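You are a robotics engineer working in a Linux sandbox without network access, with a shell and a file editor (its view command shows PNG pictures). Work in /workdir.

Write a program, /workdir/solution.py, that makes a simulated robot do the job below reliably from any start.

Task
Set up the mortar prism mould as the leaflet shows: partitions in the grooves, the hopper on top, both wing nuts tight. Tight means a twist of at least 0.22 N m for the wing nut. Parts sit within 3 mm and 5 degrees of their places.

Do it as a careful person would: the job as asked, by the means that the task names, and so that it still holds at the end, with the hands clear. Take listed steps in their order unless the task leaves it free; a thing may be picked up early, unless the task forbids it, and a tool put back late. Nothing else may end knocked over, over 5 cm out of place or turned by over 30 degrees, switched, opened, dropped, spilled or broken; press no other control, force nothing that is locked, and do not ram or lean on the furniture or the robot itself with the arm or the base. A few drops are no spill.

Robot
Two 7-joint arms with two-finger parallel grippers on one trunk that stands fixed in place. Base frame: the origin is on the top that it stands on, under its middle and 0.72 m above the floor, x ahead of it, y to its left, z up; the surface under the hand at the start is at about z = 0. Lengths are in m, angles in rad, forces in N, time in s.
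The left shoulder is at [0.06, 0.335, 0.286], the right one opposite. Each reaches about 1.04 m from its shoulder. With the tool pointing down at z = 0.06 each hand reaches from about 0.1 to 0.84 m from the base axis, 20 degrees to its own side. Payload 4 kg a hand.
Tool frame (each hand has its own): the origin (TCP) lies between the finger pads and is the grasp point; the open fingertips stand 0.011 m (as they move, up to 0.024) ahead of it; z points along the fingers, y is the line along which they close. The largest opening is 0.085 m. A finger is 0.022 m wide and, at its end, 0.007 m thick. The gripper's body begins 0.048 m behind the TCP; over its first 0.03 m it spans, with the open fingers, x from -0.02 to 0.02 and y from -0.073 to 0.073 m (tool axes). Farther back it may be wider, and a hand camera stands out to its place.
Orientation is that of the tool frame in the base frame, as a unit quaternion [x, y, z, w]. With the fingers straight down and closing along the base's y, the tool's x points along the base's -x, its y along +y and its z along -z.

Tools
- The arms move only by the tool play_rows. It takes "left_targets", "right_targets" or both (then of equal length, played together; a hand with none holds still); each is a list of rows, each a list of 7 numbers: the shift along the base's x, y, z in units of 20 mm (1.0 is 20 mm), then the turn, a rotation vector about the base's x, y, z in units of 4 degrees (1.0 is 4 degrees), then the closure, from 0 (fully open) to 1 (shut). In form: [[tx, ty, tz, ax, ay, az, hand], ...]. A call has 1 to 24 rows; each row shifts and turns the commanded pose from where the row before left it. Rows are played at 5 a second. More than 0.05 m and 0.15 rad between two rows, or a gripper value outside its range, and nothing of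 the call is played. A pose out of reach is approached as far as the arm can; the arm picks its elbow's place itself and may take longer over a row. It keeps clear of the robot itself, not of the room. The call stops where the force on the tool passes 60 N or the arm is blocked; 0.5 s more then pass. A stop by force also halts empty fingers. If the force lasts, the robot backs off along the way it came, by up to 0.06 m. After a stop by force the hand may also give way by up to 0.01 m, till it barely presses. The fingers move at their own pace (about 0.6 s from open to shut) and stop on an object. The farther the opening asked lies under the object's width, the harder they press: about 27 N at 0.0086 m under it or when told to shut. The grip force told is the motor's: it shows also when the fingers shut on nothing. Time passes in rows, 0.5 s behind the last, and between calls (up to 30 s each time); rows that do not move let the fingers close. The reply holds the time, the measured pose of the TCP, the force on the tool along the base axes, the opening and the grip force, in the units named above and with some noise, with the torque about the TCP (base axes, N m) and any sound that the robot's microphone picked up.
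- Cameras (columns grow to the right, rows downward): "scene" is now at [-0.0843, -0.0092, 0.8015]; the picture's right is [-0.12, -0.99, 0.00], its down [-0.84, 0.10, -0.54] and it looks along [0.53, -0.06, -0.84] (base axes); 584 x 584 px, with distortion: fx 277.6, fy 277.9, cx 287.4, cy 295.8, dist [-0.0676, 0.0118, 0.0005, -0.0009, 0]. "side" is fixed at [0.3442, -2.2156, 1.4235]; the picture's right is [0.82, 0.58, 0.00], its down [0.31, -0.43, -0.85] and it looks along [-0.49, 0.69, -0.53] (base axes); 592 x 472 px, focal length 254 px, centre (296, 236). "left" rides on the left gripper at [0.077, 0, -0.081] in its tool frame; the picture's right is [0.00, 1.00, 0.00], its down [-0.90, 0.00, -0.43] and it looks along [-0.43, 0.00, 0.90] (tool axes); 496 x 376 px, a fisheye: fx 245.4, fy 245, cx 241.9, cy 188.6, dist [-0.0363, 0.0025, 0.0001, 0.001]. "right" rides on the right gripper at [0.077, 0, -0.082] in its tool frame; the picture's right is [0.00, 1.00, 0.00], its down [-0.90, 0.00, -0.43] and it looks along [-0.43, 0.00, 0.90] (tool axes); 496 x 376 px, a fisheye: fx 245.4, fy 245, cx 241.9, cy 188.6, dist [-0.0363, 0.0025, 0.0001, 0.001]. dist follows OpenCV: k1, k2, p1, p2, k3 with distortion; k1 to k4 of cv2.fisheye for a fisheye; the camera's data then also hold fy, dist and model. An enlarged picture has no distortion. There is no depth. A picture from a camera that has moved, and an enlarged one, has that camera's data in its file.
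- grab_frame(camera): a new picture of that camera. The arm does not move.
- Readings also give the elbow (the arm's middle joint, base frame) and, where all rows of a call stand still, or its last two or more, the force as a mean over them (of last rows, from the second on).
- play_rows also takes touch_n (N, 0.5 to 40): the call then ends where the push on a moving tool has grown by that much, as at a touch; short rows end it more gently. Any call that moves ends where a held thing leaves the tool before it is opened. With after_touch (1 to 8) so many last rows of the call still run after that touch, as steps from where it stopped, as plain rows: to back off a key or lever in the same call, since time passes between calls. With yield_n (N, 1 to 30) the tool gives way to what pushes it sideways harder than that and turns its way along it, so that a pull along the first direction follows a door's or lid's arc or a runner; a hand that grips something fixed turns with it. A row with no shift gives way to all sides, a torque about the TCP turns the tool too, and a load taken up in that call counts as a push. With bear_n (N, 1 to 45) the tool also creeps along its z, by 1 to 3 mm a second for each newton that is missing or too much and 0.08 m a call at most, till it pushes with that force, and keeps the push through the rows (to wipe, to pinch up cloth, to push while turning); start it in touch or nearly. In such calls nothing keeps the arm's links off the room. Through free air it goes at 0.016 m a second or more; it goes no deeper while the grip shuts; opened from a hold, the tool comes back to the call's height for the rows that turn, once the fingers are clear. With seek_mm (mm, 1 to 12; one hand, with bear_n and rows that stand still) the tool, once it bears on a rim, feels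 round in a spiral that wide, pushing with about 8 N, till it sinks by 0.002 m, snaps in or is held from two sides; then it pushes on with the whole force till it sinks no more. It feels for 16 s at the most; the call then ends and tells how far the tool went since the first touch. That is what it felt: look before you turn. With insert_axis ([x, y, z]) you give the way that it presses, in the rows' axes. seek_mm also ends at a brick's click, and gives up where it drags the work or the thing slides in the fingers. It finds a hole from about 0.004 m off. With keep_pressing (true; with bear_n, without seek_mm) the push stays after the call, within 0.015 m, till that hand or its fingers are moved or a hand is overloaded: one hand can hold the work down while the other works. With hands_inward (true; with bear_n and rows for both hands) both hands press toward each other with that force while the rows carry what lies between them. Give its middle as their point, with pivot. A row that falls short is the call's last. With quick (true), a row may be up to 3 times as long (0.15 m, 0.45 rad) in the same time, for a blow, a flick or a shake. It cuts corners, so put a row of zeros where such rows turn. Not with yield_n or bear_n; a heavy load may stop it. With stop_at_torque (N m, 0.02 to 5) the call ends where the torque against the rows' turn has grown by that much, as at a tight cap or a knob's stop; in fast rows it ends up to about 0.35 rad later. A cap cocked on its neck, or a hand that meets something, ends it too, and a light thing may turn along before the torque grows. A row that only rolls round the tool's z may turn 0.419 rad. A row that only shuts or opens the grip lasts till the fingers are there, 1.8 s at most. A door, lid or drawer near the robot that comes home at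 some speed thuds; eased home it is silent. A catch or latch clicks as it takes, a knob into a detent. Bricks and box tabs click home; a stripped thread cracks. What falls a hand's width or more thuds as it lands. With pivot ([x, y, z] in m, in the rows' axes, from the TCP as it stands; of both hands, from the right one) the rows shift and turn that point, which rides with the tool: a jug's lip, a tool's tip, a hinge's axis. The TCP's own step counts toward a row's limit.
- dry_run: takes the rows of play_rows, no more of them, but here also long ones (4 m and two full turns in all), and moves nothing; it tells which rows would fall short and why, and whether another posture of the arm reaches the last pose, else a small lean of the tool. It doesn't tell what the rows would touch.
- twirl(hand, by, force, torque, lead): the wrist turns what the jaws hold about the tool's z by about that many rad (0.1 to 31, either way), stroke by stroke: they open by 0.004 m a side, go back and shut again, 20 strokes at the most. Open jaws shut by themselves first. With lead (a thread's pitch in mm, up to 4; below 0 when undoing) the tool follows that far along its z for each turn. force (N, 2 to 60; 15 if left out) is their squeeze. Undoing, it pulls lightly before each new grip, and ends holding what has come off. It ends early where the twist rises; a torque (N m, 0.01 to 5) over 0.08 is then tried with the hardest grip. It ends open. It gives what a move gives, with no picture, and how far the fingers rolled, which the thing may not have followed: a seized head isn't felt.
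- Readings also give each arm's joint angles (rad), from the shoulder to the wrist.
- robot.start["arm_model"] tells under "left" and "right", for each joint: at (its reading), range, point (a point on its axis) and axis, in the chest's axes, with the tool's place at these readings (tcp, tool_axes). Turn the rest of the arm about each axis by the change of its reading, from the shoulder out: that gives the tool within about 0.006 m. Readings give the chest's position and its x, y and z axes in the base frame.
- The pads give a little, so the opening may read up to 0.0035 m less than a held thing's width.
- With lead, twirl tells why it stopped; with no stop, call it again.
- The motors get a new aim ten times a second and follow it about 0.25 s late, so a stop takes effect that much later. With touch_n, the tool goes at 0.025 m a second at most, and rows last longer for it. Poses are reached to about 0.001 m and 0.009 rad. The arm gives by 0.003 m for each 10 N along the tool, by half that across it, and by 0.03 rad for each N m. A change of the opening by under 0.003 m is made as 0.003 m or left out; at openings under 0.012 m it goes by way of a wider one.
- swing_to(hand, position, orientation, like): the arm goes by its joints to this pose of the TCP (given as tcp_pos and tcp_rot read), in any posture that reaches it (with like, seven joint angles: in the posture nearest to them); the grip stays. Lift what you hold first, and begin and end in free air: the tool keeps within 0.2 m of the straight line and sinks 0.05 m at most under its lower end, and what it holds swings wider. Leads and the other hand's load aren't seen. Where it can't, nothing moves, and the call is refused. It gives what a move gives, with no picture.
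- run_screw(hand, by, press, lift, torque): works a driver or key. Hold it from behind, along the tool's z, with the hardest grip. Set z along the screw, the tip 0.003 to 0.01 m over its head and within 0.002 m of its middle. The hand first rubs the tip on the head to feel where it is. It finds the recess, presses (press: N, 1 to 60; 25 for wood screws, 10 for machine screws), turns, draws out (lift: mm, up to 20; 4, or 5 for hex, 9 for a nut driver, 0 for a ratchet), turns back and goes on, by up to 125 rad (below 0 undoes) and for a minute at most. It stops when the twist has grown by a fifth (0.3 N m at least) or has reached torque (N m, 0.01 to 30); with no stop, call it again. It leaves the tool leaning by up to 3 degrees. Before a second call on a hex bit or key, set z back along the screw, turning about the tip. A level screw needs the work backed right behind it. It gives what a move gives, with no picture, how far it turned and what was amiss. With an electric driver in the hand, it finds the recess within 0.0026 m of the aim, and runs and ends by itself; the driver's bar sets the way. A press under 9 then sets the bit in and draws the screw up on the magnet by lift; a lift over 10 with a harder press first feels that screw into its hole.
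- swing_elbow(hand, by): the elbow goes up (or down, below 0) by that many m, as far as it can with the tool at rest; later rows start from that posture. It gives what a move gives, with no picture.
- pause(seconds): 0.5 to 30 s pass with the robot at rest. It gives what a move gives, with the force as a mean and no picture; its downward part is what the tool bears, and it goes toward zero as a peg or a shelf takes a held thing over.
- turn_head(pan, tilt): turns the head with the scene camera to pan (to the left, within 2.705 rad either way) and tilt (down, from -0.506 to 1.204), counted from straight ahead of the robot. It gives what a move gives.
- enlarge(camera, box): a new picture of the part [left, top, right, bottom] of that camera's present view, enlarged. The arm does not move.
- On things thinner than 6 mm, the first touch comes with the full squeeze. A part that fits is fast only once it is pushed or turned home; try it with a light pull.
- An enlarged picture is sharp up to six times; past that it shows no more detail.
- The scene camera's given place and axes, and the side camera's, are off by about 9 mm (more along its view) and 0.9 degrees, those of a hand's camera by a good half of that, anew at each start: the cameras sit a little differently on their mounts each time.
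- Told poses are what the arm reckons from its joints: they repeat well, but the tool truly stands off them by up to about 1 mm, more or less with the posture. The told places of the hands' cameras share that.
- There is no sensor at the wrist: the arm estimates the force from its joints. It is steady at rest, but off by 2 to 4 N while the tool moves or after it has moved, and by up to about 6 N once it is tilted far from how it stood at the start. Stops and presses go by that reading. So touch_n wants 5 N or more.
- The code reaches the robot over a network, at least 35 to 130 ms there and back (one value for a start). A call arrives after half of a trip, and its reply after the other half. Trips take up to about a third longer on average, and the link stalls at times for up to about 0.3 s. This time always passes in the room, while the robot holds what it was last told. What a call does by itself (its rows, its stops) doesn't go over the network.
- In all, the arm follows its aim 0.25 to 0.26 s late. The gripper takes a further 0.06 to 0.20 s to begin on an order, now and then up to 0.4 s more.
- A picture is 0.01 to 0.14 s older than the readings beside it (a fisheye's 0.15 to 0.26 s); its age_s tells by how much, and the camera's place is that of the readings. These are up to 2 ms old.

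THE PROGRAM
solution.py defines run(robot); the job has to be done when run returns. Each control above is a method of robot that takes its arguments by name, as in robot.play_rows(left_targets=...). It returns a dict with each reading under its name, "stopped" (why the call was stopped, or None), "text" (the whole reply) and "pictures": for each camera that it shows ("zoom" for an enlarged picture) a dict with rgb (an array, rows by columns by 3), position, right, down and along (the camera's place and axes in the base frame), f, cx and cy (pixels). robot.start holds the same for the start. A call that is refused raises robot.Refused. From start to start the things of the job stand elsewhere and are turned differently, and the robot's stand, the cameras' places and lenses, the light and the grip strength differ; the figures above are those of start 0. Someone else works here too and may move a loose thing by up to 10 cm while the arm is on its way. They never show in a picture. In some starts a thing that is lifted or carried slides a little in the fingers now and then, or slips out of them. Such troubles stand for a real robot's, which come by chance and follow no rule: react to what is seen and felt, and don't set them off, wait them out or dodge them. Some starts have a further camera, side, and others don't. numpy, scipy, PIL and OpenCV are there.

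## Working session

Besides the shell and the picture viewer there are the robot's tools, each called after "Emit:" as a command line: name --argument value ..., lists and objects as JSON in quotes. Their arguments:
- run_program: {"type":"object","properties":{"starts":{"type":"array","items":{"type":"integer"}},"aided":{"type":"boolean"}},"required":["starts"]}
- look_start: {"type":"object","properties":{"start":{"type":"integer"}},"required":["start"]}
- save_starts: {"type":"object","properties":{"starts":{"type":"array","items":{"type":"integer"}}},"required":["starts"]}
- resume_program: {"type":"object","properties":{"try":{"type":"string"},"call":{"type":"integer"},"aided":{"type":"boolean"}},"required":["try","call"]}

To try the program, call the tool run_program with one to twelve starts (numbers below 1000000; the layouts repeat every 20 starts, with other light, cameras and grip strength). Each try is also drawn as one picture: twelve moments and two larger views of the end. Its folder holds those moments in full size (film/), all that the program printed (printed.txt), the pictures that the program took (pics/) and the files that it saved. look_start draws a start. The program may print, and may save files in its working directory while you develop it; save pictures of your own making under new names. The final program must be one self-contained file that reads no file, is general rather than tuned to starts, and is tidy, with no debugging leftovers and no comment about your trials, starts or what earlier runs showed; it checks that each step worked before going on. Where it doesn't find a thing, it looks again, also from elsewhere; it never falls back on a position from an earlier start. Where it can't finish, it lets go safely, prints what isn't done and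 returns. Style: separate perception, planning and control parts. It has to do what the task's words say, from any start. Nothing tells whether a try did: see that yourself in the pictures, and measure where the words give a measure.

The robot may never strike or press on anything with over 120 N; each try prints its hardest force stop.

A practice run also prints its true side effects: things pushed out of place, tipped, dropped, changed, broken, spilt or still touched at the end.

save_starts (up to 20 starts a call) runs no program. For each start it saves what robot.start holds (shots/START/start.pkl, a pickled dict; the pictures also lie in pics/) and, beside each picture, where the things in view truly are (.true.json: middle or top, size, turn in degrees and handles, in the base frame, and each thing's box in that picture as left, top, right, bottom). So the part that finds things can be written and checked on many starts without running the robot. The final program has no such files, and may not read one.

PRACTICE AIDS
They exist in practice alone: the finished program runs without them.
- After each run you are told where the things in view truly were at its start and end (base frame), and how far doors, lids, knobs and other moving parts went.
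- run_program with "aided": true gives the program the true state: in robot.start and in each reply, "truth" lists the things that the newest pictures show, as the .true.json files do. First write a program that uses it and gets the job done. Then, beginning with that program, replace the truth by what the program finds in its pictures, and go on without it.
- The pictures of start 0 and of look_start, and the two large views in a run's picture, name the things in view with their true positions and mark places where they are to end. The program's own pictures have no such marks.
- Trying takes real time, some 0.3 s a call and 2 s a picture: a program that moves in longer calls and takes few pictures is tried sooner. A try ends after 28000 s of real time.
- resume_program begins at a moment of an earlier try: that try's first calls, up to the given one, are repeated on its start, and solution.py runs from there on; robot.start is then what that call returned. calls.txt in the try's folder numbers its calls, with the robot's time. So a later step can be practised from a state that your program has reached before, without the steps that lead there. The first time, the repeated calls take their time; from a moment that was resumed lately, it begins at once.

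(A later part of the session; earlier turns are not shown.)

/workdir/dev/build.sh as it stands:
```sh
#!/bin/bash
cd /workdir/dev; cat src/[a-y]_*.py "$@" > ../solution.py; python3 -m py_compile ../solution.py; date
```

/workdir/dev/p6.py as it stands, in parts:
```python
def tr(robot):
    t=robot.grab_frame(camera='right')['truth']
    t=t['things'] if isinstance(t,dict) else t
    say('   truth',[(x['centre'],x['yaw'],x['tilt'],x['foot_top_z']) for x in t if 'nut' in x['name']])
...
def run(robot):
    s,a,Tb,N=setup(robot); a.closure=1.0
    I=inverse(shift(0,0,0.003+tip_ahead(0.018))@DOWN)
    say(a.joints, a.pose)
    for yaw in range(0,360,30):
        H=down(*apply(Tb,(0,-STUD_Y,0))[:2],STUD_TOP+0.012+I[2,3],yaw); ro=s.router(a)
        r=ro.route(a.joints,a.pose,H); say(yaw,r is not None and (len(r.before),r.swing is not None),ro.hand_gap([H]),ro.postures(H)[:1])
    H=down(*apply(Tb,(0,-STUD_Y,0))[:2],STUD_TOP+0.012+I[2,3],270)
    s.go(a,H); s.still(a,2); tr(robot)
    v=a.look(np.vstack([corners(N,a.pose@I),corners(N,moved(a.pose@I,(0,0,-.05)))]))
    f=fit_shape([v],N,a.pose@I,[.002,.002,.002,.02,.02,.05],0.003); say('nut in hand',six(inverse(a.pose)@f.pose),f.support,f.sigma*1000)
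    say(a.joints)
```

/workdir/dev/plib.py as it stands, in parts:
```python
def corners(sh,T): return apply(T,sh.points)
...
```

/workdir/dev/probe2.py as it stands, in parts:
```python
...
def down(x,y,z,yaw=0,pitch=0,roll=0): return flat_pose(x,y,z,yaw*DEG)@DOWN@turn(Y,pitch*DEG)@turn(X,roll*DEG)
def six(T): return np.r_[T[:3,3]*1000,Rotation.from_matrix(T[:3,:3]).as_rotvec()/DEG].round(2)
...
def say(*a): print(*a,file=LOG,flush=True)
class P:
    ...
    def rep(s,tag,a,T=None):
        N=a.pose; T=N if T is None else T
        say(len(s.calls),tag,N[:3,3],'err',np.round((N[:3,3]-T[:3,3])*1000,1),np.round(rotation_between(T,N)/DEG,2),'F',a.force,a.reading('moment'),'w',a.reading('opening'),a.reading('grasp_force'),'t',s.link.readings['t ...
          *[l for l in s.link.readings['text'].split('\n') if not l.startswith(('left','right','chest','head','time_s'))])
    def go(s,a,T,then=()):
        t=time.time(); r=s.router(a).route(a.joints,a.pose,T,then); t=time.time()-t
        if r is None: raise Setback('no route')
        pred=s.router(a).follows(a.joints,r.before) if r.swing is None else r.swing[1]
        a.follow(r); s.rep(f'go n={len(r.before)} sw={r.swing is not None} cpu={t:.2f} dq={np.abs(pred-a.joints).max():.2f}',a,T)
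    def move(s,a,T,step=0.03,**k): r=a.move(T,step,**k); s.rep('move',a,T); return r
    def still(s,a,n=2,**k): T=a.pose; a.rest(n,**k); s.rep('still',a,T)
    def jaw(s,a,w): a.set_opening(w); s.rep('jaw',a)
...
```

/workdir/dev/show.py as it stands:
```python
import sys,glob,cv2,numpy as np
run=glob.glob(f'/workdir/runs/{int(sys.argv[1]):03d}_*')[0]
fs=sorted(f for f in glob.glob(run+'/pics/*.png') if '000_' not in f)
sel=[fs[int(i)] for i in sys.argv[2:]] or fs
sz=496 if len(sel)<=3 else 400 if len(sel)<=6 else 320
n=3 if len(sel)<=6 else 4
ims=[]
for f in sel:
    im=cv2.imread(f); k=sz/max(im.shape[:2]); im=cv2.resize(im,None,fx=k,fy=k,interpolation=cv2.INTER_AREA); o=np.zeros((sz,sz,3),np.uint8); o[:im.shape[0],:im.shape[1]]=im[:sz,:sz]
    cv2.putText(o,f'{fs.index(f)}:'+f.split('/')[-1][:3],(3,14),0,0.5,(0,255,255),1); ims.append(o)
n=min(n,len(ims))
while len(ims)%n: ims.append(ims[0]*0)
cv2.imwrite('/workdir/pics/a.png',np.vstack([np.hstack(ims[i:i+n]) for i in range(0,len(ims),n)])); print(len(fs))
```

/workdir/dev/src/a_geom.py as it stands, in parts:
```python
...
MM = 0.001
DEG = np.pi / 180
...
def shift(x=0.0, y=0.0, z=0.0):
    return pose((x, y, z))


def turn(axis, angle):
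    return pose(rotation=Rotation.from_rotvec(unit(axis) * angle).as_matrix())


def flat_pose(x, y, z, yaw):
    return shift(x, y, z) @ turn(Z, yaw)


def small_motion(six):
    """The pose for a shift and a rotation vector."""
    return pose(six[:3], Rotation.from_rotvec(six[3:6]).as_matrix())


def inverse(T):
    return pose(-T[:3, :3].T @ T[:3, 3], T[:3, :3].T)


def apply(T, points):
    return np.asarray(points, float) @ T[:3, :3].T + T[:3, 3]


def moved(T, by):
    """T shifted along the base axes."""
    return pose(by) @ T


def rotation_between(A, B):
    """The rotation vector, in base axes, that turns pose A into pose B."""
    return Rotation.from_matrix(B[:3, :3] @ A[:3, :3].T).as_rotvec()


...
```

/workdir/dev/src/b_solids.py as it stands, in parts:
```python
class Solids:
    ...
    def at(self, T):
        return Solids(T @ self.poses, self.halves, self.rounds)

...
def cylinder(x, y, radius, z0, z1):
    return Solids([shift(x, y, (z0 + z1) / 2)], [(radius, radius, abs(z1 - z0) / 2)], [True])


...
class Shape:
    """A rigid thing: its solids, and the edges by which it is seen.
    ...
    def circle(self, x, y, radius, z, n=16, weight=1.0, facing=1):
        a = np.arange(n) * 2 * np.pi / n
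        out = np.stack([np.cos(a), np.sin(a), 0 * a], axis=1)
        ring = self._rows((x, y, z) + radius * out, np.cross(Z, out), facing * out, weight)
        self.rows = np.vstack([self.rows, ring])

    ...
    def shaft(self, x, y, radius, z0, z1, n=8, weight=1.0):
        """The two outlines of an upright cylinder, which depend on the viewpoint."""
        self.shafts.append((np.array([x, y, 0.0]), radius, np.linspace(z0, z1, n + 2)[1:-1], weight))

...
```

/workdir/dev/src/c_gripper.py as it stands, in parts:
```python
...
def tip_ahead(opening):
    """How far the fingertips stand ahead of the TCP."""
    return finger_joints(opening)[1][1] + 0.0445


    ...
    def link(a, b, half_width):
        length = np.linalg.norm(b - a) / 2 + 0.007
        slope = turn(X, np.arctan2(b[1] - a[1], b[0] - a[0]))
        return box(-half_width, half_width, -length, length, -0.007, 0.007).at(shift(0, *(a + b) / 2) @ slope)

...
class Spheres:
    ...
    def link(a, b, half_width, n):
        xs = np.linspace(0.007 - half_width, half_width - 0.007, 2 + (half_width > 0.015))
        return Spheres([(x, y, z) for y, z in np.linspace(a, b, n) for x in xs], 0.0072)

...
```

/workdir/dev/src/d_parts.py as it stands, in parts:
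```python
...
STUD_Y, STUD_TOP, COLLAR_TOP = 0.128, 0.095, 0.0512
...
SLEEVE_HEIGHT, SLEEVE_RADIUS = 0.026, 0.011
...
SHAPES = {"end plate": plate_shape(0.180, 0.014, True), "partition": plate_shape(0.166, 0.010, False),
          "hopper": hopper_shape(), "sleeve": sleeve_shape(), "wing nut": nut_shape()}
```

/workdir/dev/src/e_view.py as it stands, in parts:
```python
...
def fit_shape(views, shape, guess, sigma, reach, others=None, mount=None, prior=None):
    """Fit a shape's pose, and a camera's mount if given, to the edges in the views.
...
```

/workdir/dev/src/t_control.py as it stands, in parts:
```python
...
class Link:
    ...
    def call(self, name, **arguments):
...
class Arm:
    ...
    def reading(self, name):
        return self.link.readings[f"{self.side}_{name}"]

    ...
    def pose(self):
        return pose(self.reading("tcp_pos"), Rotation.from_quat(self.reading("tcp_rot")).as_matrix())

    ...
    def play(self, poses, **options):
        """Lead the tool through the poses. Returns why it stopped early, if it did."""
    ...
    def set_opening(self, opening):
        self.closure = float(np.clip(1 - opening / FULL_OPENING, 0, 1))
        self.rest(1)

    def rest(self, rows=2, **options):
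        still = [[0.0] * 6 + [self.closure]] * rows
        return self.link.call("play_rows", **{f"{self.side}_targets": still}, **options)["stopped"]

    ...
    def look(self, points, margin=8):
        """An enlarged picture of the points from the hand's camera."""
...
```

View /workdir/runs/022_start8/film.png

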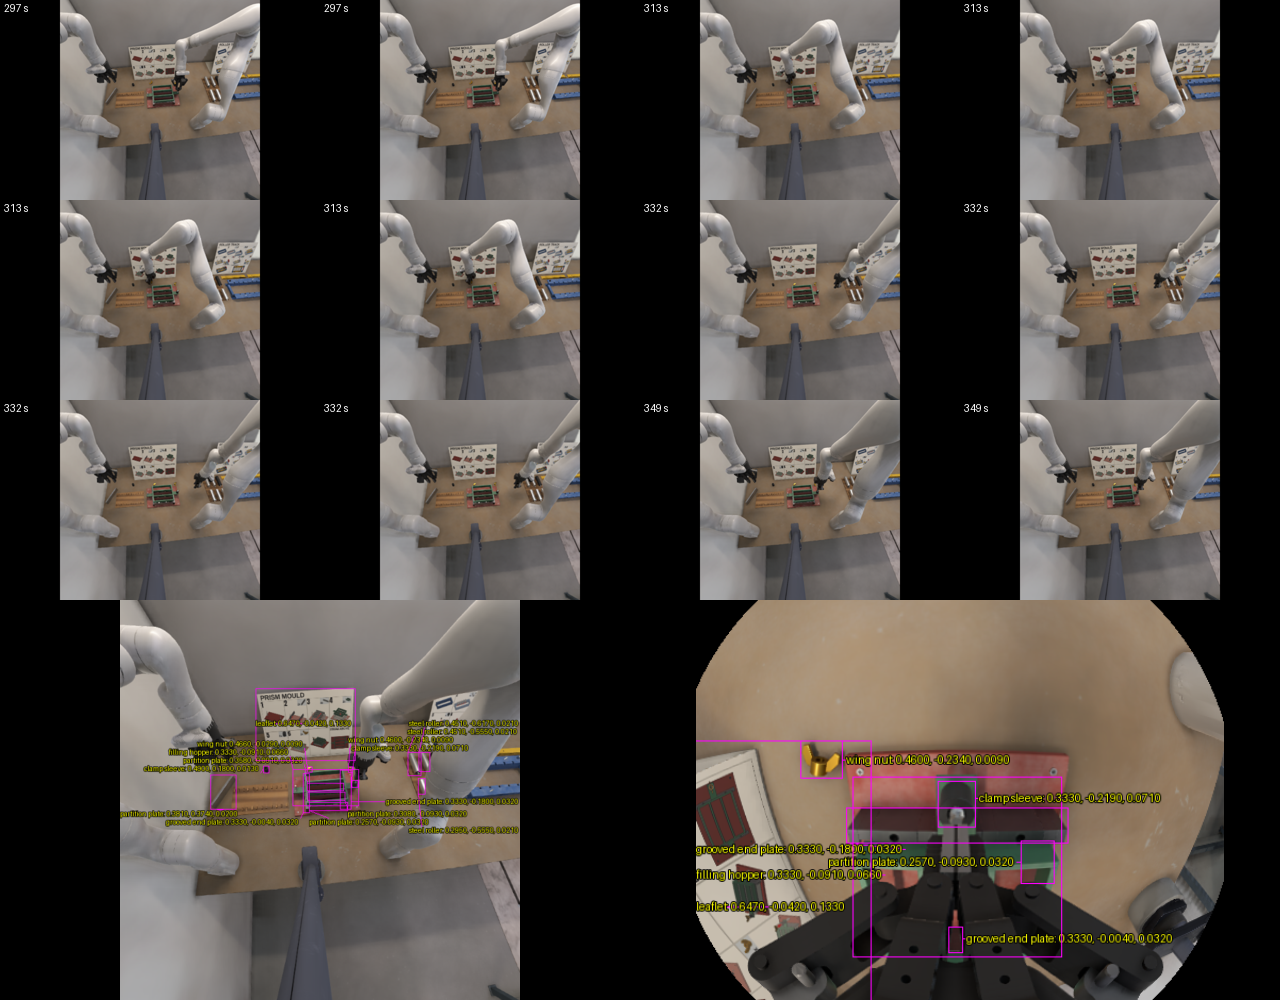

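```bash
cd /workdir; ls runs/022_start8 runs/022_start8/pics | head -30; cat runs/022_start8/printed.txt | head; diff <(head -200 runs/022_start8/calls.txt) <(head -200 runs/021_start8/calls.txt) | head -20
```

```text
runs/022_start8:
calls.txt
film
film.png
log.txt
pics
printed.txt
solution.py

runs/022_start8/pics:
239_left.json
239_left.png
240_right.json
240_right.png
243_right.json
243_right.png
244_zoom.json
244_zoom.png
183,200c183,200
< 183 314.3 s play_rows
< 184 314.7 s play_rows
< 185 314.9 s enlarge
< 186 320.6 s play_rows
< 187 322.9 s play_rows
< 188 323.0 s grab_frame
< 189 324.5 s play_rows
< 190 325.5 s play_rows
< 191 325.6 s grab_frame
< 192 326.9 s play_rows
< 193 332.4 s play_rows
< 194 333.5 s play_rows
< 195 334.3 s play_rows
< 196 334.5 s enlarge
< 197 337.6 s play_rows
< 198 339.4 s play_rows
< 199 340.6 s play_rows
< 200 342.3 s play_rows
---
```

```bash
cd /workdir; ls runs/022_start8/film; diff <(head -200 runs/022_start8/calls.txt) <(head -200 runs/021_start8/calls.txt) | wc -l; sed -n 174,184p runs/022_start8/calls.txt;  sed -n 174,184p runs/021_start8/calls.txt; python3 -c "
import cv2,glob,numpy as np
fs=sorted(glob.glob('runs/022_start8/film/*.png'));print(fs)
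ims=[cv2.imread(f) for f in fs[:12]]
print(ims[0].shape)
h,w=ims[0].shape[:2]
cv2.imwrite('pics/a.png',np.hstack([cv2.resize(ims[i][int(h*.28):int(h*.6),int(w*.35):int(w*.67)],(400,400),interpolation=cv2.INTER_CUBIC) for i in (0,2,6)]))
"
```

```text
00_297s.png
01_297s.png
02_313s.png
03_313s.png
04_313s.png
05_313s.png
06_332s.png
07_332s.png
08_332s.png
09_332s.png
10_349s.png
11_349s.png
38
174 300.2 s grab_frame
175 300.4 s grab_frame
176 301.6 s play_rows
177 306.3 s play_rows
178 307.2 s play_rows
179 307.3 s enlarge
180 308.6 s play_rows
181 310.8 s play_rows
182 312.5 s play_rows
183 314.3 s play_rows
184 314.7 s play_rows
174 300.2 s grab_frame
175 300.4 s grab_frame
176 301.6 s play_rows
177 306.3 s play_rows
178 307.2 s play_rows
179 307.3 s enlarge
180 308.6 s play_rows
181 310.8 s play_rows
182 312.5 s play_rows
183 314.4 s play_rows
184 315.3 s play_rows
['runs/022_start8/film/00_297s.png', 'runs/022_start8/film/01_297s.png', 'runs/022_start8/film/02_313s.png', 'runs/022_start8/film/03_313s.png', 'runs/022_start8/film/04_313s.png', 'runs/022_start8/film/05_313s.png', 'runs/022_start8/film/06_332s.png', 'runs/022_start8/film/07_332s.png', 'runs/022_start8/film/08_332s.png', 'runs/022_start8/film/09_332s.png', 'runs/022_start8/film/10_349s.png', 'runs/022_start8/film/11_349s.png']
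(400, 640, 3)
```

View /workdir/pics/a.png

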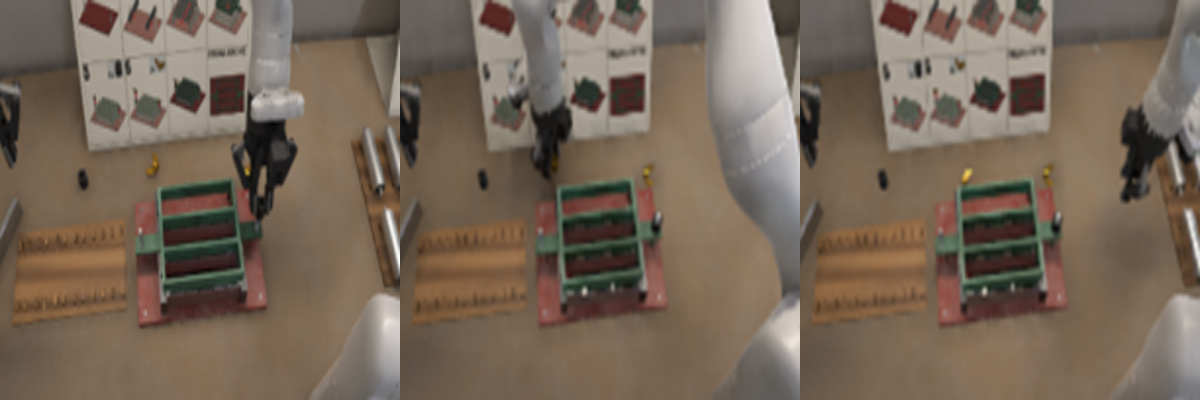

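```bash
cd /workdir/dev; python3 - <<'EOF'
s=open('p5.py').read()
i=s.index("    H=down(*apply(Tb")
s=s[:i]+'''    H=down(*apply(Tb,(0,-STUD_Y,0))[:2],STUD_TOP+0.012+I[2,3],205)
    s.go(a,H); s.still(a,2); tr(robot)
    v=a.look(np.vstack([corners(N,a.pose@I),corners(N,moved(a.pose@I,(0,0,-.05)))]))
    f=fit_shape([v],N,a.pose@I,[.002,.0005,.001,.01,.01,.02],0.003); say('nut in hand',six(inverse(a.pose)@f.pose),f.support,f.sigma*1000)
    I=inverse(a.pose)@f.pose
    S=Shape(cylinder(0,0,.004,0,STUD_TOP-MM)+cylinder(0,0,SLEEVE_RADIUS,.058,.084)); S.circle(0,0,.0031,STUD_TOP,12); S.shaft(0,0,.004,.084,STUD_TOP,8)
    Ts=Tb@shift(0,-STUD_Y,0); b=fit_shape([v],S,Ts,[.001,.001,.0003,1e-4,1e-4,1e-4],0.002,N.solids.at(f.pose)); say('stud',six(inverse(Ts)@b.pose),b.support,b.sigma*1000)
    G=moved(a.pose,apply(b.pose,(0,0,STUD_TOP))-f.pose[:3,3]); say('G',G[:3,3],a.joints)
    s.move(a,moved(G,(0,0,.007))); s.move(a,moved(G,(0,0,.003))); s.move(a,moved(G,(0,0,-.006)),0.003,touch_n=6); tr(robot); s.still(a,2)
    for k in range(3):
        T=a.pose; r=a.play([T@turn(Z,0.3*(i+1)) for i in range(6)],bear_n=6,stop_at_torque=0.2); s.rep('turn',a); say(a.joints); tr(robot)
    s.still(a,2); T=a.pose; s.move(a,moved(T,(0,0,.004)),touch_n=6); s.still(a,2); tr(robot); s.move(a,T)
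    s.jaw(a,0.056); tr(robot); s.move(a,moved(a.pose@turn(Z,-np.pi/2),(0,0,.006))); s.jaw(a,0.05); s.link.call('grab_frame',camera='right')
    for k in range(3):
        r=s.link.call('twirl',hand='right',by=6.28*(1+k),lead=1.25,torque=0.3); s.rep('twirl',a); say(a.joints); tr(robot)
'''
open('p6.py','w').write(s)
EOF
./build.sh probe0.py probe2.py plib.py p6.py
```

```text
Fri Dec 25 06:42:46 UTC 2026
```

Emit:
resume_program --try "020_start8" --call 173 --aided true

```text
start 8: the program ran to its end; ended at 502 s after 58 calls; force stops 0; side effects: none; picture: runs/023_start8/film.png
truly, at the start (base frame, m): partition plate middle [0.381, 0.374, 0.02], turned 152.0 degrees; partition plate middle [0.337, 0.293, 0.025], turned 1.0 degrees; partition plate middle [0.338, 0.23, 0.025], turned 0.0 degrees; partition plate middle [0.338, 0.186, 0.025], turned 0.0 degrees; grooved end plate middle [0.338, 0.142, 0.025], turned -90.0 degrees; grooved end plate middle [0.338, 0.098, 0.025], turned -90.0 degrees; filling hopper middle [0.38, -0.373, 0.014], turned 5.0 degrees; clamp sleeve middle [0.448, -0.081, 0.013], turned -98.0 degrees; clamp sleeve middle [0.49, 0.18, 0.013], turned -31.0 degrees; wing nut middle [0.503, 0.003, 0.009], turned 148.0 degrees; wing nut middle [0.46, -0.234, 0.009], turned -20.0 degrees; leaflet middle [0.647, -0.042, 0.133], turned -90.0 degrees; steel roller middle [0.451, -0.555, 0.021], turned -90.0 degrees
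truly, at the end (base frame, m): partition plate middle [0.381, 0.374, 0.02], turned 152.0 degrees; partition plate middle [0.358, -0.091, 0.032], turned -90.0 degrees; partition plate middle [0.308, -0.093, 0.032], turned -90.0 degrees; partition plate middle [0.257, -0.093, 0.032], turned -90.0 degrees; grooved end plate middle [0.333, -0.004, 0.032], turned 90.0 degrees; grooved end plate middle [0.333, -0.18, 0.032], turned -90.0 degrees; filling hopper middle [0.333, -0.091, 0.066], turned -90.0 degrees; clamp sleeve middle [0.333, -0.219, 0.071], turned -99.0 degrees; clamp sleeve middle [0.49, 0.18, 0.013], turned -31.0 degrees; wing nut middle [0.333, -0.22, 0.103], turned -65.0 degrees; wing nut middle [0.46, -0.234, 0.009], turned -20.0 degrees; steel roller middle [0.295, -0.555, 0.021], turned -90.0 degrees; leaflet middle [0.647, -0.042, 0.133], turned -90.0 degrees; steel roller middle [0.451, -0.555, 0.021], turned -90.0 degrees; steel roller middle [0.295, -0.617, 0.021], turned -90.0 degrees; steel roller middle [0.451, -0.617, 0.021], turned -90.0 degrees
```

```bash
cd /workdir; cut -c1-420 runs/023_start8/log.txt | tail -n +6; python3 dev/show.py 23
```

```text
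5 go n=3 sw=False cpu=0.01 dq=0.00 [0.5051 0.0085 0.0649] err [-0.5 -0.1 -0.5] [-0.   -0.   -0.13] F [ 1.6  0.2 -1.9] [-0.08, 0.27, 0.05] w 0.0588 0.0 t 308.7
6 move [0.5058 0.0089 0.0257] err [0.2 0.3 0.3] [-0.   -0.   -0.13] F [ 1.5 -1.3 -0.9] [0.15, 0.2, 0.08] w 0.0588 0.1 t 310.9
7 jaw [0.5057 0.0089 0.026 ] err [0. 0. 0.] [0. 0. 0.] F [ 1.5 -1.3 -0.8] [0.14, 0.2, 0.08] w 0.042 28.8 t 312.5
8 move [0.5056 0.008  0.1557] err [-0.  -0.6  0.3] [-0.21  0.14  0.38] F [ 0.3 -0.5 -2.3] [0.01, 0.07, 0.0] w 0.042 29.2 t 314.1
9 still [0.5056 0.0081 0.1552] err [ 0.   0.1 -0.5] [0. 0. 0.] F [ 0.3 -0.5 -1.9] [0.01, 0.06, 0.0] w 0.042 28.6 t 314.9
nut in hand [ 0.62 -2.77 -2.85 -0.27 -0.17  0.17] 0.89007875086065
0 [0.0049] -0.37299318707926593
30 [0.0066] -0.37299318707926593
60 [0.0131] -0.37299318707926593
90 [0.0131] -0.37299318707926593
120 [0.0131] -0.37299318707926593
150 [0.0131] -0.37299318707926593
11 go n=11 sw=False cpu=0.02 dq=0.24 [ 0.3755 -0.3979  0.0682] err [ 0.  -0.2  1.5] [ 0.22 -0.13 -0.25] F [ 0.2  1.6 -2.3] [0.33, 0.15, 0.06] w 0.042 28.3 t 320.9
12 move [ 0.3765 -0.3974  0.0294] err [1.  0.3 4.7] [-0.17 -0.1   0.3 ] F [ 1.2  1.6 -1.1] [0.47, 0.13, 0.04] w 0.042 28.5 t 323.4 stopped in row 2 (right hand): the force on the tool changed by as much as was asked; the commanded pose now lies on the row's line, as far along as the tool got
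   truth [([0.383, -0.386, 0.015], 150.0, 21, [0.0, 0.03]), ([0.46, -0.234, 0.009], -20.0, 90, [0.0, 0.018])]
13 jaw [ 0.3764 -0.3973  0.0293] err [0. 0. 0.] [0. 0. 0.] F [ 0.5  1.8 -2.2] [0.47, 0.14, 0.03] w 0.0584 0.0 t 324.8
14 move [ 0.3759 -0.3972  0.0893] err [-0.5  0.1  0. ] [-0.16  0.09 -0.07] F [-1.   2.3 -3.6] [0.46, 0.02, -0.25] w 0.0584 0.1 t 325.9
   truth [([0.38, -0.391, 0.013], 150.0, 0, [0.0, 0.025]), ([0.46, -0.234, 0.009], -20.0, 90, [0.0, 0.018])]
15 jaw [ 0.3758 -0.3974  0.0894] err [0. 0. 0.] [0. 0. 0.] F [ 0.3  1.7 -5. ] [0.71, -0.06, 0.0] w 0.0345 0.0 t 327.2
17 go n=26 sw=False cpu=0.03 dq=0.02 [ 0.3793 -0.3898  0.0901] err [-0.7  0.2  0.1] [ 0.36  0.07 -0.25] F [ 1.1 -0.9 -0.8] [0.08, 0.24, 0.04] w 0.0345 0.0 t 333.9
18 still [ 0.3792 -0.3896  0.0899] err [-0.1  0.2 -0.2] [-0.1  -0.06  0.26] F [ 1.1 -0.8 -0.8] [0.08, 0.25, 0.04] w 0.0345 0.1 t 334.7
upright [-0.94  0.54 -0.03 -0.   -0.    0.68] 0.882515184532819
20 go n=12 sw=False cpu=0.02 dq=0.06 [ 0.3801 -0.3903  0.0576] err [-0.4  0.6  0.2] [ 0.03  0.11 -0.12] F [ 1.   0.4 -0.1] [-0.12, 0.07, 0.2] w 0.0345 0.1 t 338.0
21 move [ 0.381  -0.3912  0.0275] err [ 0.5 -0.3  0.1] [0.03 0.11 0.02] F [ 2.3 -0.6 -0.7] [0.05, 0.29, 0.04] w 0.0345 0.1 t 339.8
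22 jaw [ 0.381  -0.3913  0.0275] err [0. 0. 0.] [0. 0. 0.] F [ 2.2 -0.9 -1.1] [0.08, 0.25, 0.04] w 0.0179 28.8 t 341.0
23 move [ 0.3808 -0.3907  0.1571] err [ 0.3  0.2 -0.3] [-0.   -0.    0.02] F [ 0.3 -1.5 -3. ] [0.18, 0.13, -0.07] w 0.0179 29.2 t 342.7
24 go n=8 sw=False cpu=0.01 dq=0.01 [ 0.3329 -0.2196  0.1353] err [-0.5 -0.1  0.8] [0.34 0.07 0.29] F [ 1.7 -1.5 -1.3] [0.24, 0.19, 0.11] w 0.0179 29.5 t 344.9
25 still [ 0.333  -0.22    0.1353] err [ 0.1 -0.4  0. ] [ 0.    0.   -0.22] F [ 1.4 -1.6 -1.2] [0.24, 0.17, 0.08] w 0.0179 28.8 t 346.0
   truth [([0.332, -0.221, 0.12], -155.0, 0, [0.108, 0.133]), ([0.46, -0.234, 0.009], -20.0, 90, [0.0, 0.018])]
nut in hand [  -0.4    -0.41   28.44 -179.86   -0.55    0.15] 0.907069481856246 [0.5034 0.1043 0.6839 5.9228 8.6014 4.2358]
stud [ 0.06 -0.2   0.    0.    0.   -0.  ] 1.0 [0.9013 0.4678 0.3    0.1    0.1    0.1   ]
G [ 0.333  -0.2196  0.1234] [ 1.124  0.328  0.942  2.264 -0.415  0.724 -2.592]
27 move [ 0.3333 -0.2195  0.1303] err [ 0.3  0.1 -0.1] [0. 0. 0.] F [ 1.7 -1.2 -1.4] [0.11, 0.3, 0.09] w 0.0179 28.1 t 347.1
28 move [ 0.333  -0.2197  0.1256] err [-0.  -0.1 -0.8] [0. 0. 0.] F [ 2.6 -1.6 -2.7] [0.24, 0.4, 0.09] w 0.0179 28.2 t 348.0
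29 move [ 0.3335 -0.2195  0.1188] err [0.5 0.1 1.4] [-0.09 -0.14 -0.  ] F [ 0.2  0.7 -0.8] [-0.18, -0.02, 0.04] w 0.0179 29.0 t 349.5 stopped in row 3 (right hand): the force on the tool changed by as much as was asked; the commanded pose now lies on the row's line, as far along as the tool got
   truth [([0.333, -0.22, 0.104], -159.0, 0, [0.091, 0.116]), ([0.46, -0.234, 0.009], -20.0, 90, [0.0, 0.018])]
30 still [ 0.3335 -0.2194  0.1188] err [0.  0.1 0. ] [-0.   -0.    0.11] F [ 0.   0.9 -0.7] [-0.2, -0.01, 0.04] w 0.0179 28.5 t 350.7
31 turn [ 0.336  -0.2271  0.1188] err [0. 0. 0.] [0. 0. 0.] F [  5.5 -16.7   5.5] [-0.35, 0.1, 0.07] w 0.0168 28.7 t 354.0
[ 1.155  1.527  2.222  2.292 -1.077  2.    -3.077]
   truth [([0.333, -0.22, 0.104], 92.0, 0, [0.091, 0.116]), ([0.46, -0.234, 0.009], -20.0, 90, [0.0, 0.018])]
32 turn [ 0.336  -0.2271  0.1188] err [0. 0. 0.] [0. 0. 0.] F [  6.7 -14.4   5.7] [-0.35, 0.07, 0.05] w 0.0168 28.9 t 355.2
[ 1.143  1.543  2.239  2.292 -1.075  2.023 -3.065]
   truth [([0.333, -0.22, 0.104], 92.0, 0, [0.091, 0.116]), ([0.46, -0.234, 0.009], -20.0, 90, [0.0, 0.018])]
33 turn [ 0.3358 -0.2272  0.1188] err [0. 0. 0.] [0. 0. 0.] F [ 10.1 -11.    5.5] [-0.33, 0.16, 0.04] w 0.0168 28.9 t 356.5
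[ 1.14   1.548  2.248  2.297 -1.075  2.03  -3.067]
   truth [([0.333, -0.22, 0.104], 92.0, 0, [0.091, 0.116]), ([0.46, -0.234, 0.009], -20.0, 90, [0.0, 0.018])]
34 still [ 0.3358 -0.2272  0.1188] err [0. 0. 0.] [-0.07 -0.09 -0.  ] F [  9.9 -10.9   5.5] [-0.33, 0.14, 0.04] w 0.0168 28.8 t 357.6
35 move [ 0.3358 -0.2272  0.1187] err [ 0.   0.  -4.1] [ 0.29  0.22 -0.06] F [ 0.1  0.8 -0.6] [-0.25, -0.01, 0.03] w 0.0168 29.0 t 358.7 stopped in row 1 (right hand): the force on the tool changed by as much as was asked; the commanded pose now lies on the row's line, as far along as the tool got
36 still [ 0.336  -0.2274  0.1187] err [ 0.2 -0.2  0. ] [0.46 0.66 0.  ] F [-0.6 -0.3  0. ] [-0.15, -0.18, -0.01] w 0.0168 28.9 t 359.7
   truth [([0.333, -0.22, 0.104], 92.0, 0, [0.091, 0.116]), ([0.46, -0.234, 0.009], -20.0, 90, [0.0, 0.018])]
37 move [ 0.3359 -0.2271  0.1188] err [0.1 0.1 0. ] [0.03 0.25 0.35] F [ 4.5 -6.   0.3] [-0.1, 0.09, 0.01] w 0.0168 29.0 t 360.7
38 jaw [ 0.336  -0.2271  0.1188] err [0. 0. 0.] [0. 0. 0.] F [ 0.5 -1.1 -0.6] [0.04, 0.11, 0.03] w 0.056 0.0 t 362.4
   truth [([0.333, -0.22, 0.104], 92.0, 0, [0.091, 0.116]), ([0.46, -0.234, 0.009], -20.0, 90, [0.0, 0.018])]
39 move [ 0.332  -0.2208  0.1225] err [-4.   6.3 -2.3] [ 0.38 -0.02 -0.3 ] F [ 0.  -1.   0.1] [0.08, -0.06, -0.09] w 0.056 0.0 t 365.8
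40 jaw [ 0.332  -0.2209  0.1222] err [0. 0. 0.] [0. 0. 0.] F [ 0.2 -1.2 -0.4] [0.1, -0.02, -0.08] w 0.0501 0.0 t 367.0
42 twirl [ 0.3319 -0.2205  0.1195] err [0. 0. 0.] [0. 0. 0.] F [ 1.  -2.2 -0.7] [0.14, 0.07, 0.14] w 0.0164 29.0 t 384.9 fingers rolled: 0.716 strokes: 1 stopped: the grip shut on nothing
[ 1.353  1.117  1.869  2.304 -1.049  1.47  -1.665]
   truth [([0.333, -0.22, 0.103], 5.0, 0, [0.091, 0.116]), ([0.46, -0.234, 0.009], -20.0, 90, [0.0, 0.018])]
43 twirl [ 0.3332 -0.2196  0.1164] err [0. 0. 0.] [0. 0. 0.] F [ 1.4 -1.2  0.2] [0.04, 0.26, 0.05] w 0.026 0.0 t 441.6 fingers rolled: 12.566 strokes: 5
[ 1.367  0.658  1.445  2.309 -0.864  0.932 -2.014]
   truth [([0.333, -0.22, 0.103], 4.0, 0, [0.091, 0.116]), ([0.46, -0.234, 0.009], -20.0, 90, [0.0, 0.018])]
44 twirl [ 0.3331 -0.2196  0.1137] err [0. 0. 0.] [0. 0. 0.] F [ 0.3 -1.5  0.3] [0.18, 0.14, 0.05] w 0.026 0.1 t 501.6 fingers rolled: 13.788 strokes: 5
[ 1.388  0.86   1.634  2.313 -0.986  1.143 -3.06 ]
   truth [([0.333, -0.22, 0.103], -65.0, 0, [0.091, 0.116]), ([0.46, -0.234, 0.009], -20.0, 90, [0.0, 0.018])]
19
```

```bash
cd /workdir/dev; grep -n " 350.7\| 349.5" ../runs/023_start8/calls.txt; cat > p7.py <<'EOF'
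def tr(robot,full=False):
    t=robot.grab_frame(camera='right')['truth']
    if full: say(t)
    t=t['things'] if isinstance(t,dict) else t
    say('   truth',[(x['centre'],x['yaw'],x['tilt'],x['foot_top_z']) for x in t if 'nut' in x['name'] and x['centre'][2]>.05])
def run(robot):
    s=P(robot); a=s.arms['right']; a.closure=1.0; say(a.opening,a.joints); tr(robot,True)
    s.jaw(a,0.054); T0=a.pose
    a.play([T0@turn(Z,-np.pi*(i+1)/8) for i in range(8)]); s.rep('back',a); say(a.joints); T=a.pose
    z=T0[2,3]
    for k in range(18):
        a.set_opening(0); w=a.opening; m0=a.reading('moment')[2]
        T=a.pose; r=a.play([T@turn(Z,np.pi*(i+1)/10) for i in range(10)],bear_n=4,stop_at_torque=0.25); s.rep(f'turn {k} w={w} m0={m0} rot={rotation_between(T,a.pose)[2]/DEG:.0f}',a); tr(robot)
        if r: break
        a.set_opening(0.054); T=a.pose; T[:2,3]=T0[:2,3]; a.play([T@turn(Z,-np.pi*(i+1)/8) for i in range(8)])
    s.still(a,3); say(a.joints)
    for k in range(12):
        T=a.pose; a.play([T@turn(Z,.1)]); s.still(a,3); tr(robot)
EOF
./build.sh probe0.py probe2.py plib.py p7.py
```

```text
207:207 349.5 s play_rows
209:209 350.7 s play_rows
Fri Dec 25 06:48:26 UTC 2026
```

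Emit:
resume_program --try "023_start8" --call 209 --aided true

```text
start 8: the program ran to its end; ended at 400 s after 50 calls; force stops 0; side effects: none; picture: runs/024_start8/film.png
truly, at the start (base frame, m): partition plate middle [0.381, 0.374, 0.02], turned 152.0 degrees; partition plate middle [0.337, 0.293, 0.025], turned 1.0 degrees; partition plate middle [0.338, 0.23, 0.025], turned 0.0 degrees; partition plate middle [0.338, 0.186, 0.025], turned 0.0 degrees; grooved end plate middle [0.338, 0.142, 0.025], turned -90.0 degrees; grooved end plate middle [0.338, 0.098, 0.025], turned -90.0 degrees; filling hopper middle [0.38, -0.373, 0.014], turned 5.0 degrees; clamp sleeve middle [0.448, -0.081, 0.013], turned -98.0 degrees; clamp sleeve middle [0.49, 0.18, 0.013], turned -31.0 degrees; wing nut middle [0.503, 0.003, 0.009], turned 148.0 degrees; wing nut middle [0.46, -0.234, 0.009], turned -20.0 degrees; leaflet middle [0.647, -0.042, 0.133], turned -90.0 degrees; steel roller middle [0.451, -0.555, 0.021], turned -90.0 degrees
truly, at the end (base frame, m): partition plate middle [0.381, 0.374, 0.02], turned 152.0 degrees; partition plate middle [0.358, -0.091, 0.032], turned -90.0 degrees; partition plate middle [0.308, -0.093, 0.032], turned -90.0 degrees; partition plate middle [0.257, -0.093, 0.032], turned -90.0 degrees; grooved end plate middle [0.333, -0.004, 0.032], turned 90.0 degrees; grooved end plate middle [0.333, -0.18, 0.032], turned -90.0 degrees; filling hopper middle [0.333, -0.091, 0.066], turned -90.0 degrees; clamp sleeve middle [0.333, -0.219, 0.071], turned -99.0 degrees; clamp sleeve middle [0.49, 0.18, 0.013], turned -31.0 degrees; wing nut middle [0.488, -0.085, 0.009], turned 147.0 degrees;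 wing nut middle [0.46, -0.234, 0.009], turned -20.0 degrees; steel roller middle [0.295, -0.555, 0.021], turned -90.0 degrees; leaflet middle [0.647, -0.042, 0.133], turned -90.0 degrees; steel roller middle [0.451, -0.555, 0.021], turned -90.0 degrees; steel roller middle [0.295, -0.617, 0.021], turned -90.0 degrees; steel roller middle [0.451, -0.617, 0.021], turned -90.0 degrees
```

```bash
cd /workdir; head -2 runs/024_start8/log.txt | cut -c1-2500;  cut -c1-300 runs/024_start8/log.txt | tail -n +3
```

```text
0.0 [ 1.061  0.367  0.864  2.285 -0.456  0.667 -2.562]
[{'name': 'partition plate', 'centre': [0.381, 0.374, 0.02], 'size': [0.166, 0.01, 0.04], 'yaw': 152.0, 'tilt': 0, 'foot_top_z': [0.0, 0.04]}, {'name': 'partition plate', 'centre': [0.358, -0.091, 0.032], 'size': [0.166, 0.01, 0.04], 'yaw': -90.0, 'tilt': 0, 'foot_top_z': [0.012, 0.052]}, {'name': 'partition plate', 'centre': [0.308, -0.093, 0.032], 'size': [0.166, 0.01, 0.04], 'yaw': -90.0, 'tilt': 0, 'foot_top_z': [0.012, 0.052]}, {'name': 'partition plate', 'centre': [0.257, -0.093, 0.032], 'size': [0.166, 0.01, 0.04], 'yaw': -90.0, 'tilt': 0, 'foot_top_z': [0.012, 0.052]}, {'name': 'grooved end plate', 'centre': [0.333, -0.004, 0.032], 'size': [0.014, 0.18, 0.04], 'yaw': 90.0, 'tilt': 0, 'foot_top_z': [0.012, 0.052]}, {'name': 'grooved end plate', 'centre': [0.333, -0.18, 0.032], 'size': [0.014, 0.18, 0.04], 'yaw': -90.0, 'tilt': 0, 'foot_top_z': [0.012, 0.052]}, {'name': 'filling hopper', 'centre': [0.333, -0.091, 0.066], 'size': [0.284, 0.152, 0.028], 'yaw': -90.0, 'tilt': 0, 'foot_top_z': [0.052, 0.08]}, {'name': 'clamp sleeve', 'centre': [0.333, -0.219, 0.071], 'size': [0.022, 0.022, 0.026], 'yaw': -99.0, 'tilt': 0, 'foot_top_z': [0.058, 0.084]}, {'name': 'clamp sleeve', 'centre': [0.49, 0.18, 0.013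], 'size': [0.022, 0.022, 0.026], 'yaw': -31.0, 'tilt': 0, 'foot_top_z': [0.0, 0.026]}, {'name': 'wing nut', 'centre': [0.488, -0.085, 0.009], 'size': [0.042, 0.018, 0.025], 'yaw': 147.0, 'tilt': 90, 'foot_top_z': [-0.007, 0.024]}, {'name': 'wing nut', 'centre': [0.46, -0.234, 0.009], 'size': [0.042, 0.018, 0.025], 'yaw': -20.0, 'tilt': 90, 'foot_top_z': [0.0, 0.018]}, {'name': 'steel roller', 'centre': [0.295, -0.555, 0.021], 'size': [0.03, 0.134, 0.03], 'yaw': -90.0, 'tilt': 0, 'foot_top_z': [0.006, 0.036]}, {'name': 'leaflet', 'centre': [0.647, -0.042, 0.133], 'size': [0.42, 0.193, 0.265], 'yaw': -90.0, 'tilt': 0, 'foot_top_z': [0.0, 0.265]}, {'name': 'steel roller', 'centre': [0.451, -0.555, 0.021], 'size': [0.03, 0.134, 0.03], 'yaw': -90.0, 'tilt': 0, 'foot_top_z': [0.006, 0.036]}, {'name': 'steel roller', 'centre': [0.295, -0.617, 0.021], 'size': [0.03, 0.134, 0.03], 'yaw': -90.0, 'tilt': 0, 'foot_top_z': [0.006, 0.036]}, {'name': 'steel roller', 'centre': [0.451, -0.617, 0.021], 'size': [0.03, 0.134, 0.03], 'yaw': -90.0, 'tilt': 0, 'foot_top_z': [0.006, 0.036]}]
   truth []
1 jaw [ 0.3328 -0.219   0.1185] err [0. 0. 0.] [0. 0. 0.] F [ 1.8 -1.2 -1.7] [0.0, 0.22, 0.07] w 0.0543 0.1 t 354.1
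2 back [ 0.333  -0.2197  0.1181] err [0. 0. 0.] [0. 0. 0.] F [ 0.2  1.  -0.7] [-0.12, 0.02, 0.12] w 0.0543 0.1 t 356.9
[-0.543  0.813 -1.438  2.232  0.974  1.047 -1.028]
4 turn 0 w=0.0 m0=0.12 rot=180 [ 0.3335 -0.219   0.1183] err [0. 0. 0.] [0. 0. 0.] F [ 3.3 -1.5  3.2] [0.12, 0.25, -0.02] w 0.0 23.3 t 363.5
   truth []
8 turn 1 w=0.0068 m0=0.14 rot=-15 [ 0.3338 -0.2179  0.1185] err [0. 0. 0.] [0. 0. 0.] F [1.  0.2 0.6] [-0.04, 0.09, 0.01] w 0.0 23.2 t 371.2 stopped in row 2 (right hand): the held thing left the tool; the commanded pose is now the measured one
   truth []
9 still [ 0.3337 -0.218   0.1185] err [-0.1 -0.1  0. ] [ 0.    0.   -0.11] F [ 0.7  0.5 -0.3] [-0.03, 0.09, 0.02] w 0.0 23.9 t 372.6
[-0.51   0.668 -1.29   2.241  0.871  0.892 -1.166]
11 still [ 0.3338 -0.2177  0.1185] err [ 0.  -0.2  0. ] [0. 0. 0.] F [ 0.4 -1.3 -2.2] [0.21, 0.02, 0.1] w 0.0 23.7 t 374.7
   truth []
13 still [ 0.3338 -0.2177  0.1185] err [0.1 0.1 0. ] [-0.   -0.    0.11] F [ 0.4  0.8 -0.5] [-0.07, 0.0, 0.06] w 0.0 24.0 t 377.0
   truth []
15 still [ 0.3338 -0.2178  0.1185] err [ 0.  -0.1  0. ] [-0.   -0.    0.11] F [ 1.6 -0.6 -1.2] [0.05, 0.27, 0.06] w 0.0 23.5 t 379.2
   truth []
17 still [ 0.334  -0.2178  0.1185] err [ 0.1 -0.1  0. ] [-0.   -0.    0.11] F [ 1.  -0.1 -2.4] [-0.02, 0.17, 0.02] w 0.0 23.9 t 381.4
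   truth []
19 still [ 0.3341 -0.2178  0.1185] err [-0.2  0.2 -0.1] [0.02 0.11 0.11] F [ 1.4 -1.2 -1.5] [0.16, 0.16, -0.02] w 0.0 23.4 t 383.6
   truth []
21 still [ 0.3338 -0.218   0.1185] err [0.5 0.  0. ] [-0.   -0.    0.11] F [ 2.5 -1.  -1.5] [0.06, 0.35, -0.01] w 0.0 23.4 t 385.9
   truth []
23 still [ 0.334  -0.2179  0.1185] err [ 0.1 -0.1  0. ] [0. 0. 0.] F [ 0.8 -1.3 -0.8] [0.07, 0.11, 0.0] w 0.0 23.0 t 388.1
   truth []
25 still [ 0.334  -0.2181  0.1185] err [0.  0.1 0. ] [0.14 0.07 0.11] F [ 0.2 -0.4 -0.6] [0.02, -0.05, 0.0] w 0.0 23.6 t 390.3
   truth []
27 still [ 0.3336 -0.2178  0.1184] err [0.4 0.  0. ] [-0.   -0.    0.11] F [ 1.6 -0.8 -2.2] [0.01, 0.25, 0.08] w 0.0 24.2 t 392.6
   truth []
29 still [ 0.3339 -0.2178  0.1186] err [0.3 0.2 0.2] [0. 0. 0.] F [ 0.6 -3.3 -1.6] [0.44, 0.08, 0.07] w 0.0 23.6 t 394.8
   truth []
31 still [ 0.3341 -0.2175  0.1186] err [ 0.   0.3 -0.1] [0.05 0.1  0.  ] F [ 0.2 -1.5 -2.1] [0.2, 0.04, 0.01] w 0.0 23.0 t 397.2
   truth []
33 still [ 0.3341 -0.2178  0.1186] err [0.1 0.5 0. ] [0. 0. 0.] F [ 0.4 -0.7 -1.6] [0.0, 0.05, 0.05] w 0.0 23.8 t 399.4
   truth []
```

```bash
cd /workdir/dev; cat > p7.py <<'EOF'
def tr(robot):
    t=robot.grab_frame(camera='right')['truth']
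    return [x for x in t if 'nut' in x['name'] and x['centre'][1]>-.1][0]
def run(robot):
    s=P(robot); a=s.arms['right']; N=SHAPES['wing nut']; a.mount.error=small_motion(np.r_[np.array([-0.94,3.25,-1.57])*MM,np.array([-.36,-.34,-.05])*DEG])
    s.jaw(a,0.058); s.go(a,down(0.47,-0.02,0.12,58))
    for zc,dep,w in ((18,6,0),(15,7.5,0),(15,7.5,0.039),(18,6,0),(12,7.5,0)):
        x=tr(robot); say('== case',zc,dep,w,x['centre'],x['yaw'],x['tilt'],x['foot_top_z'])
        T=flat_pose(*x['centre'][:2],.009,x['yaw']*DEG)@turn(X,90*DEG)@shift(0,0,-.0125)
        g=pose((0,0,zc*MM),np.array([[0,0,1],[-1,0,0],[0,-1,0]]).T)
        G=T@g@shift(0,0,-(tip_ahead(0.042)-dep*MM))
        a.move(moved(G,(0,0,.03))); a.move(moved(G,(0,0,.004))); a.move(G); a.set_opening(w); s.still(a,2); I=inverse(a.pose)@T
        def note(tag):
            x=tr(robot); say(tag,s.link.readings['time_s'],'w',a.reading('opening'),a.reading('grasp_force'),(apply(inverse(a.pose),x['centre'])*1000).round(1),x['yaw'],x['tilt'],x['foot_top_z'])
        note('shut'); a.look(corners(N,a.pose@I))
        U=moved(G,(0,0,.02)); a.move(U); note('lifted'); a.look(corners(N,a.pose@I))
        a.rest(20); note('waited')
        for k in range(3):
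            a.play([moved(U,(0,.03,0)),moved(U,(0,.06,0)),moved(U,(0,.03,0)),U,moved(U,(0,-.03,0)),U]); note('shaken')
        a.look(corners(N,a.pose@I))
        if a.opening>.01: a.move(moved(G,(0,0,.002)))
        a.set_opening(.058); a.move(moved(G,(0,0,.05)))
EOF
./build.sh probe0.py probe2.py plib.py p7.py
```

```text
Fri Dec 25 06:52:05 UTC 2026
```

Emit:
run_program --starts '[8]' --aided true

```text
start 8: the program ran to its end; ended at 114 s after 116 calls; force stops 0; side effects: none; picture: runs/025_start8/film.png
truly, at the start (base frame, m): partition plate middle [0.381, 0.374, 0.02], turned 152.0 degrees; partition plate middle [0.337, 0.293, 0.025], turned 1.0 degrees; partition plate middle [0.338, 0.23, 0.025], turned 0.0 degrees; partition plate middle [0.338, 0.186, 0.025], turned 0.0 degrees; grooved end plate middle [0.338, 0.142, 0.025], turned -90.0 degrees; grooved end plate middle [0.338, 0.098, 0.025], turned -90.0 degrees; filling hopper middle [0.38, -0.373, 0.014], turned 5.0 degrees; clamp sleeve middle [0.448, -0.081, 0.013], turned -98.0 degrees; clamp sleeve middle [0.49, 0.18, 0.013], turned -31.0 degrees; wing nut middle [0.503, 0.003, 0.009], turned 148.0 degrees; wing nut middle [0.46, -0.234, 0.009], turned -20.0 degrees; leaflet middle [0.647, -0.042, 0.133], turned -90.0 degrees; steel roller middle [0.451, -0.555, 0.021], turned -90.0 degrees
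truly, at the end (base frame, m): partition plate middle [0.381, 0.374, 0.02], turned 152.0 degrees; partition plate middle [0.337, 0.293, 0.025], turned 1.0 degrees; partition plate middle [0.338, 0.23, 0.025], turned 0.0 degrees; partition plate middle [0.338, 0.186, 0.025], turned 0.0 degrees; grooved end plate middle [0.338, 0.142, 0.025], turned -90.0 degrees; grooved end plate middle [0.338, 0.098, 0.025], turned -90.0 degrees; filling hopper middle [0.38, -0.373, 0.014], turned 5.0 degrees; clamp sleeve middle [0.448, -0.081, 0.013], turned -98.0 degrees; clamp sleeve middle [0.49, 0.18, 0.013], turned -31.0 degrees; wing nut middle [0.492, -0.02, 0.013], turned -13.0 degrees; wing nut middle [0.46, -0.234, 0.009], turned -20.0 degrees; leaflet middle [0.647, -0.042, 0.133], turned -90.0 degrees
```

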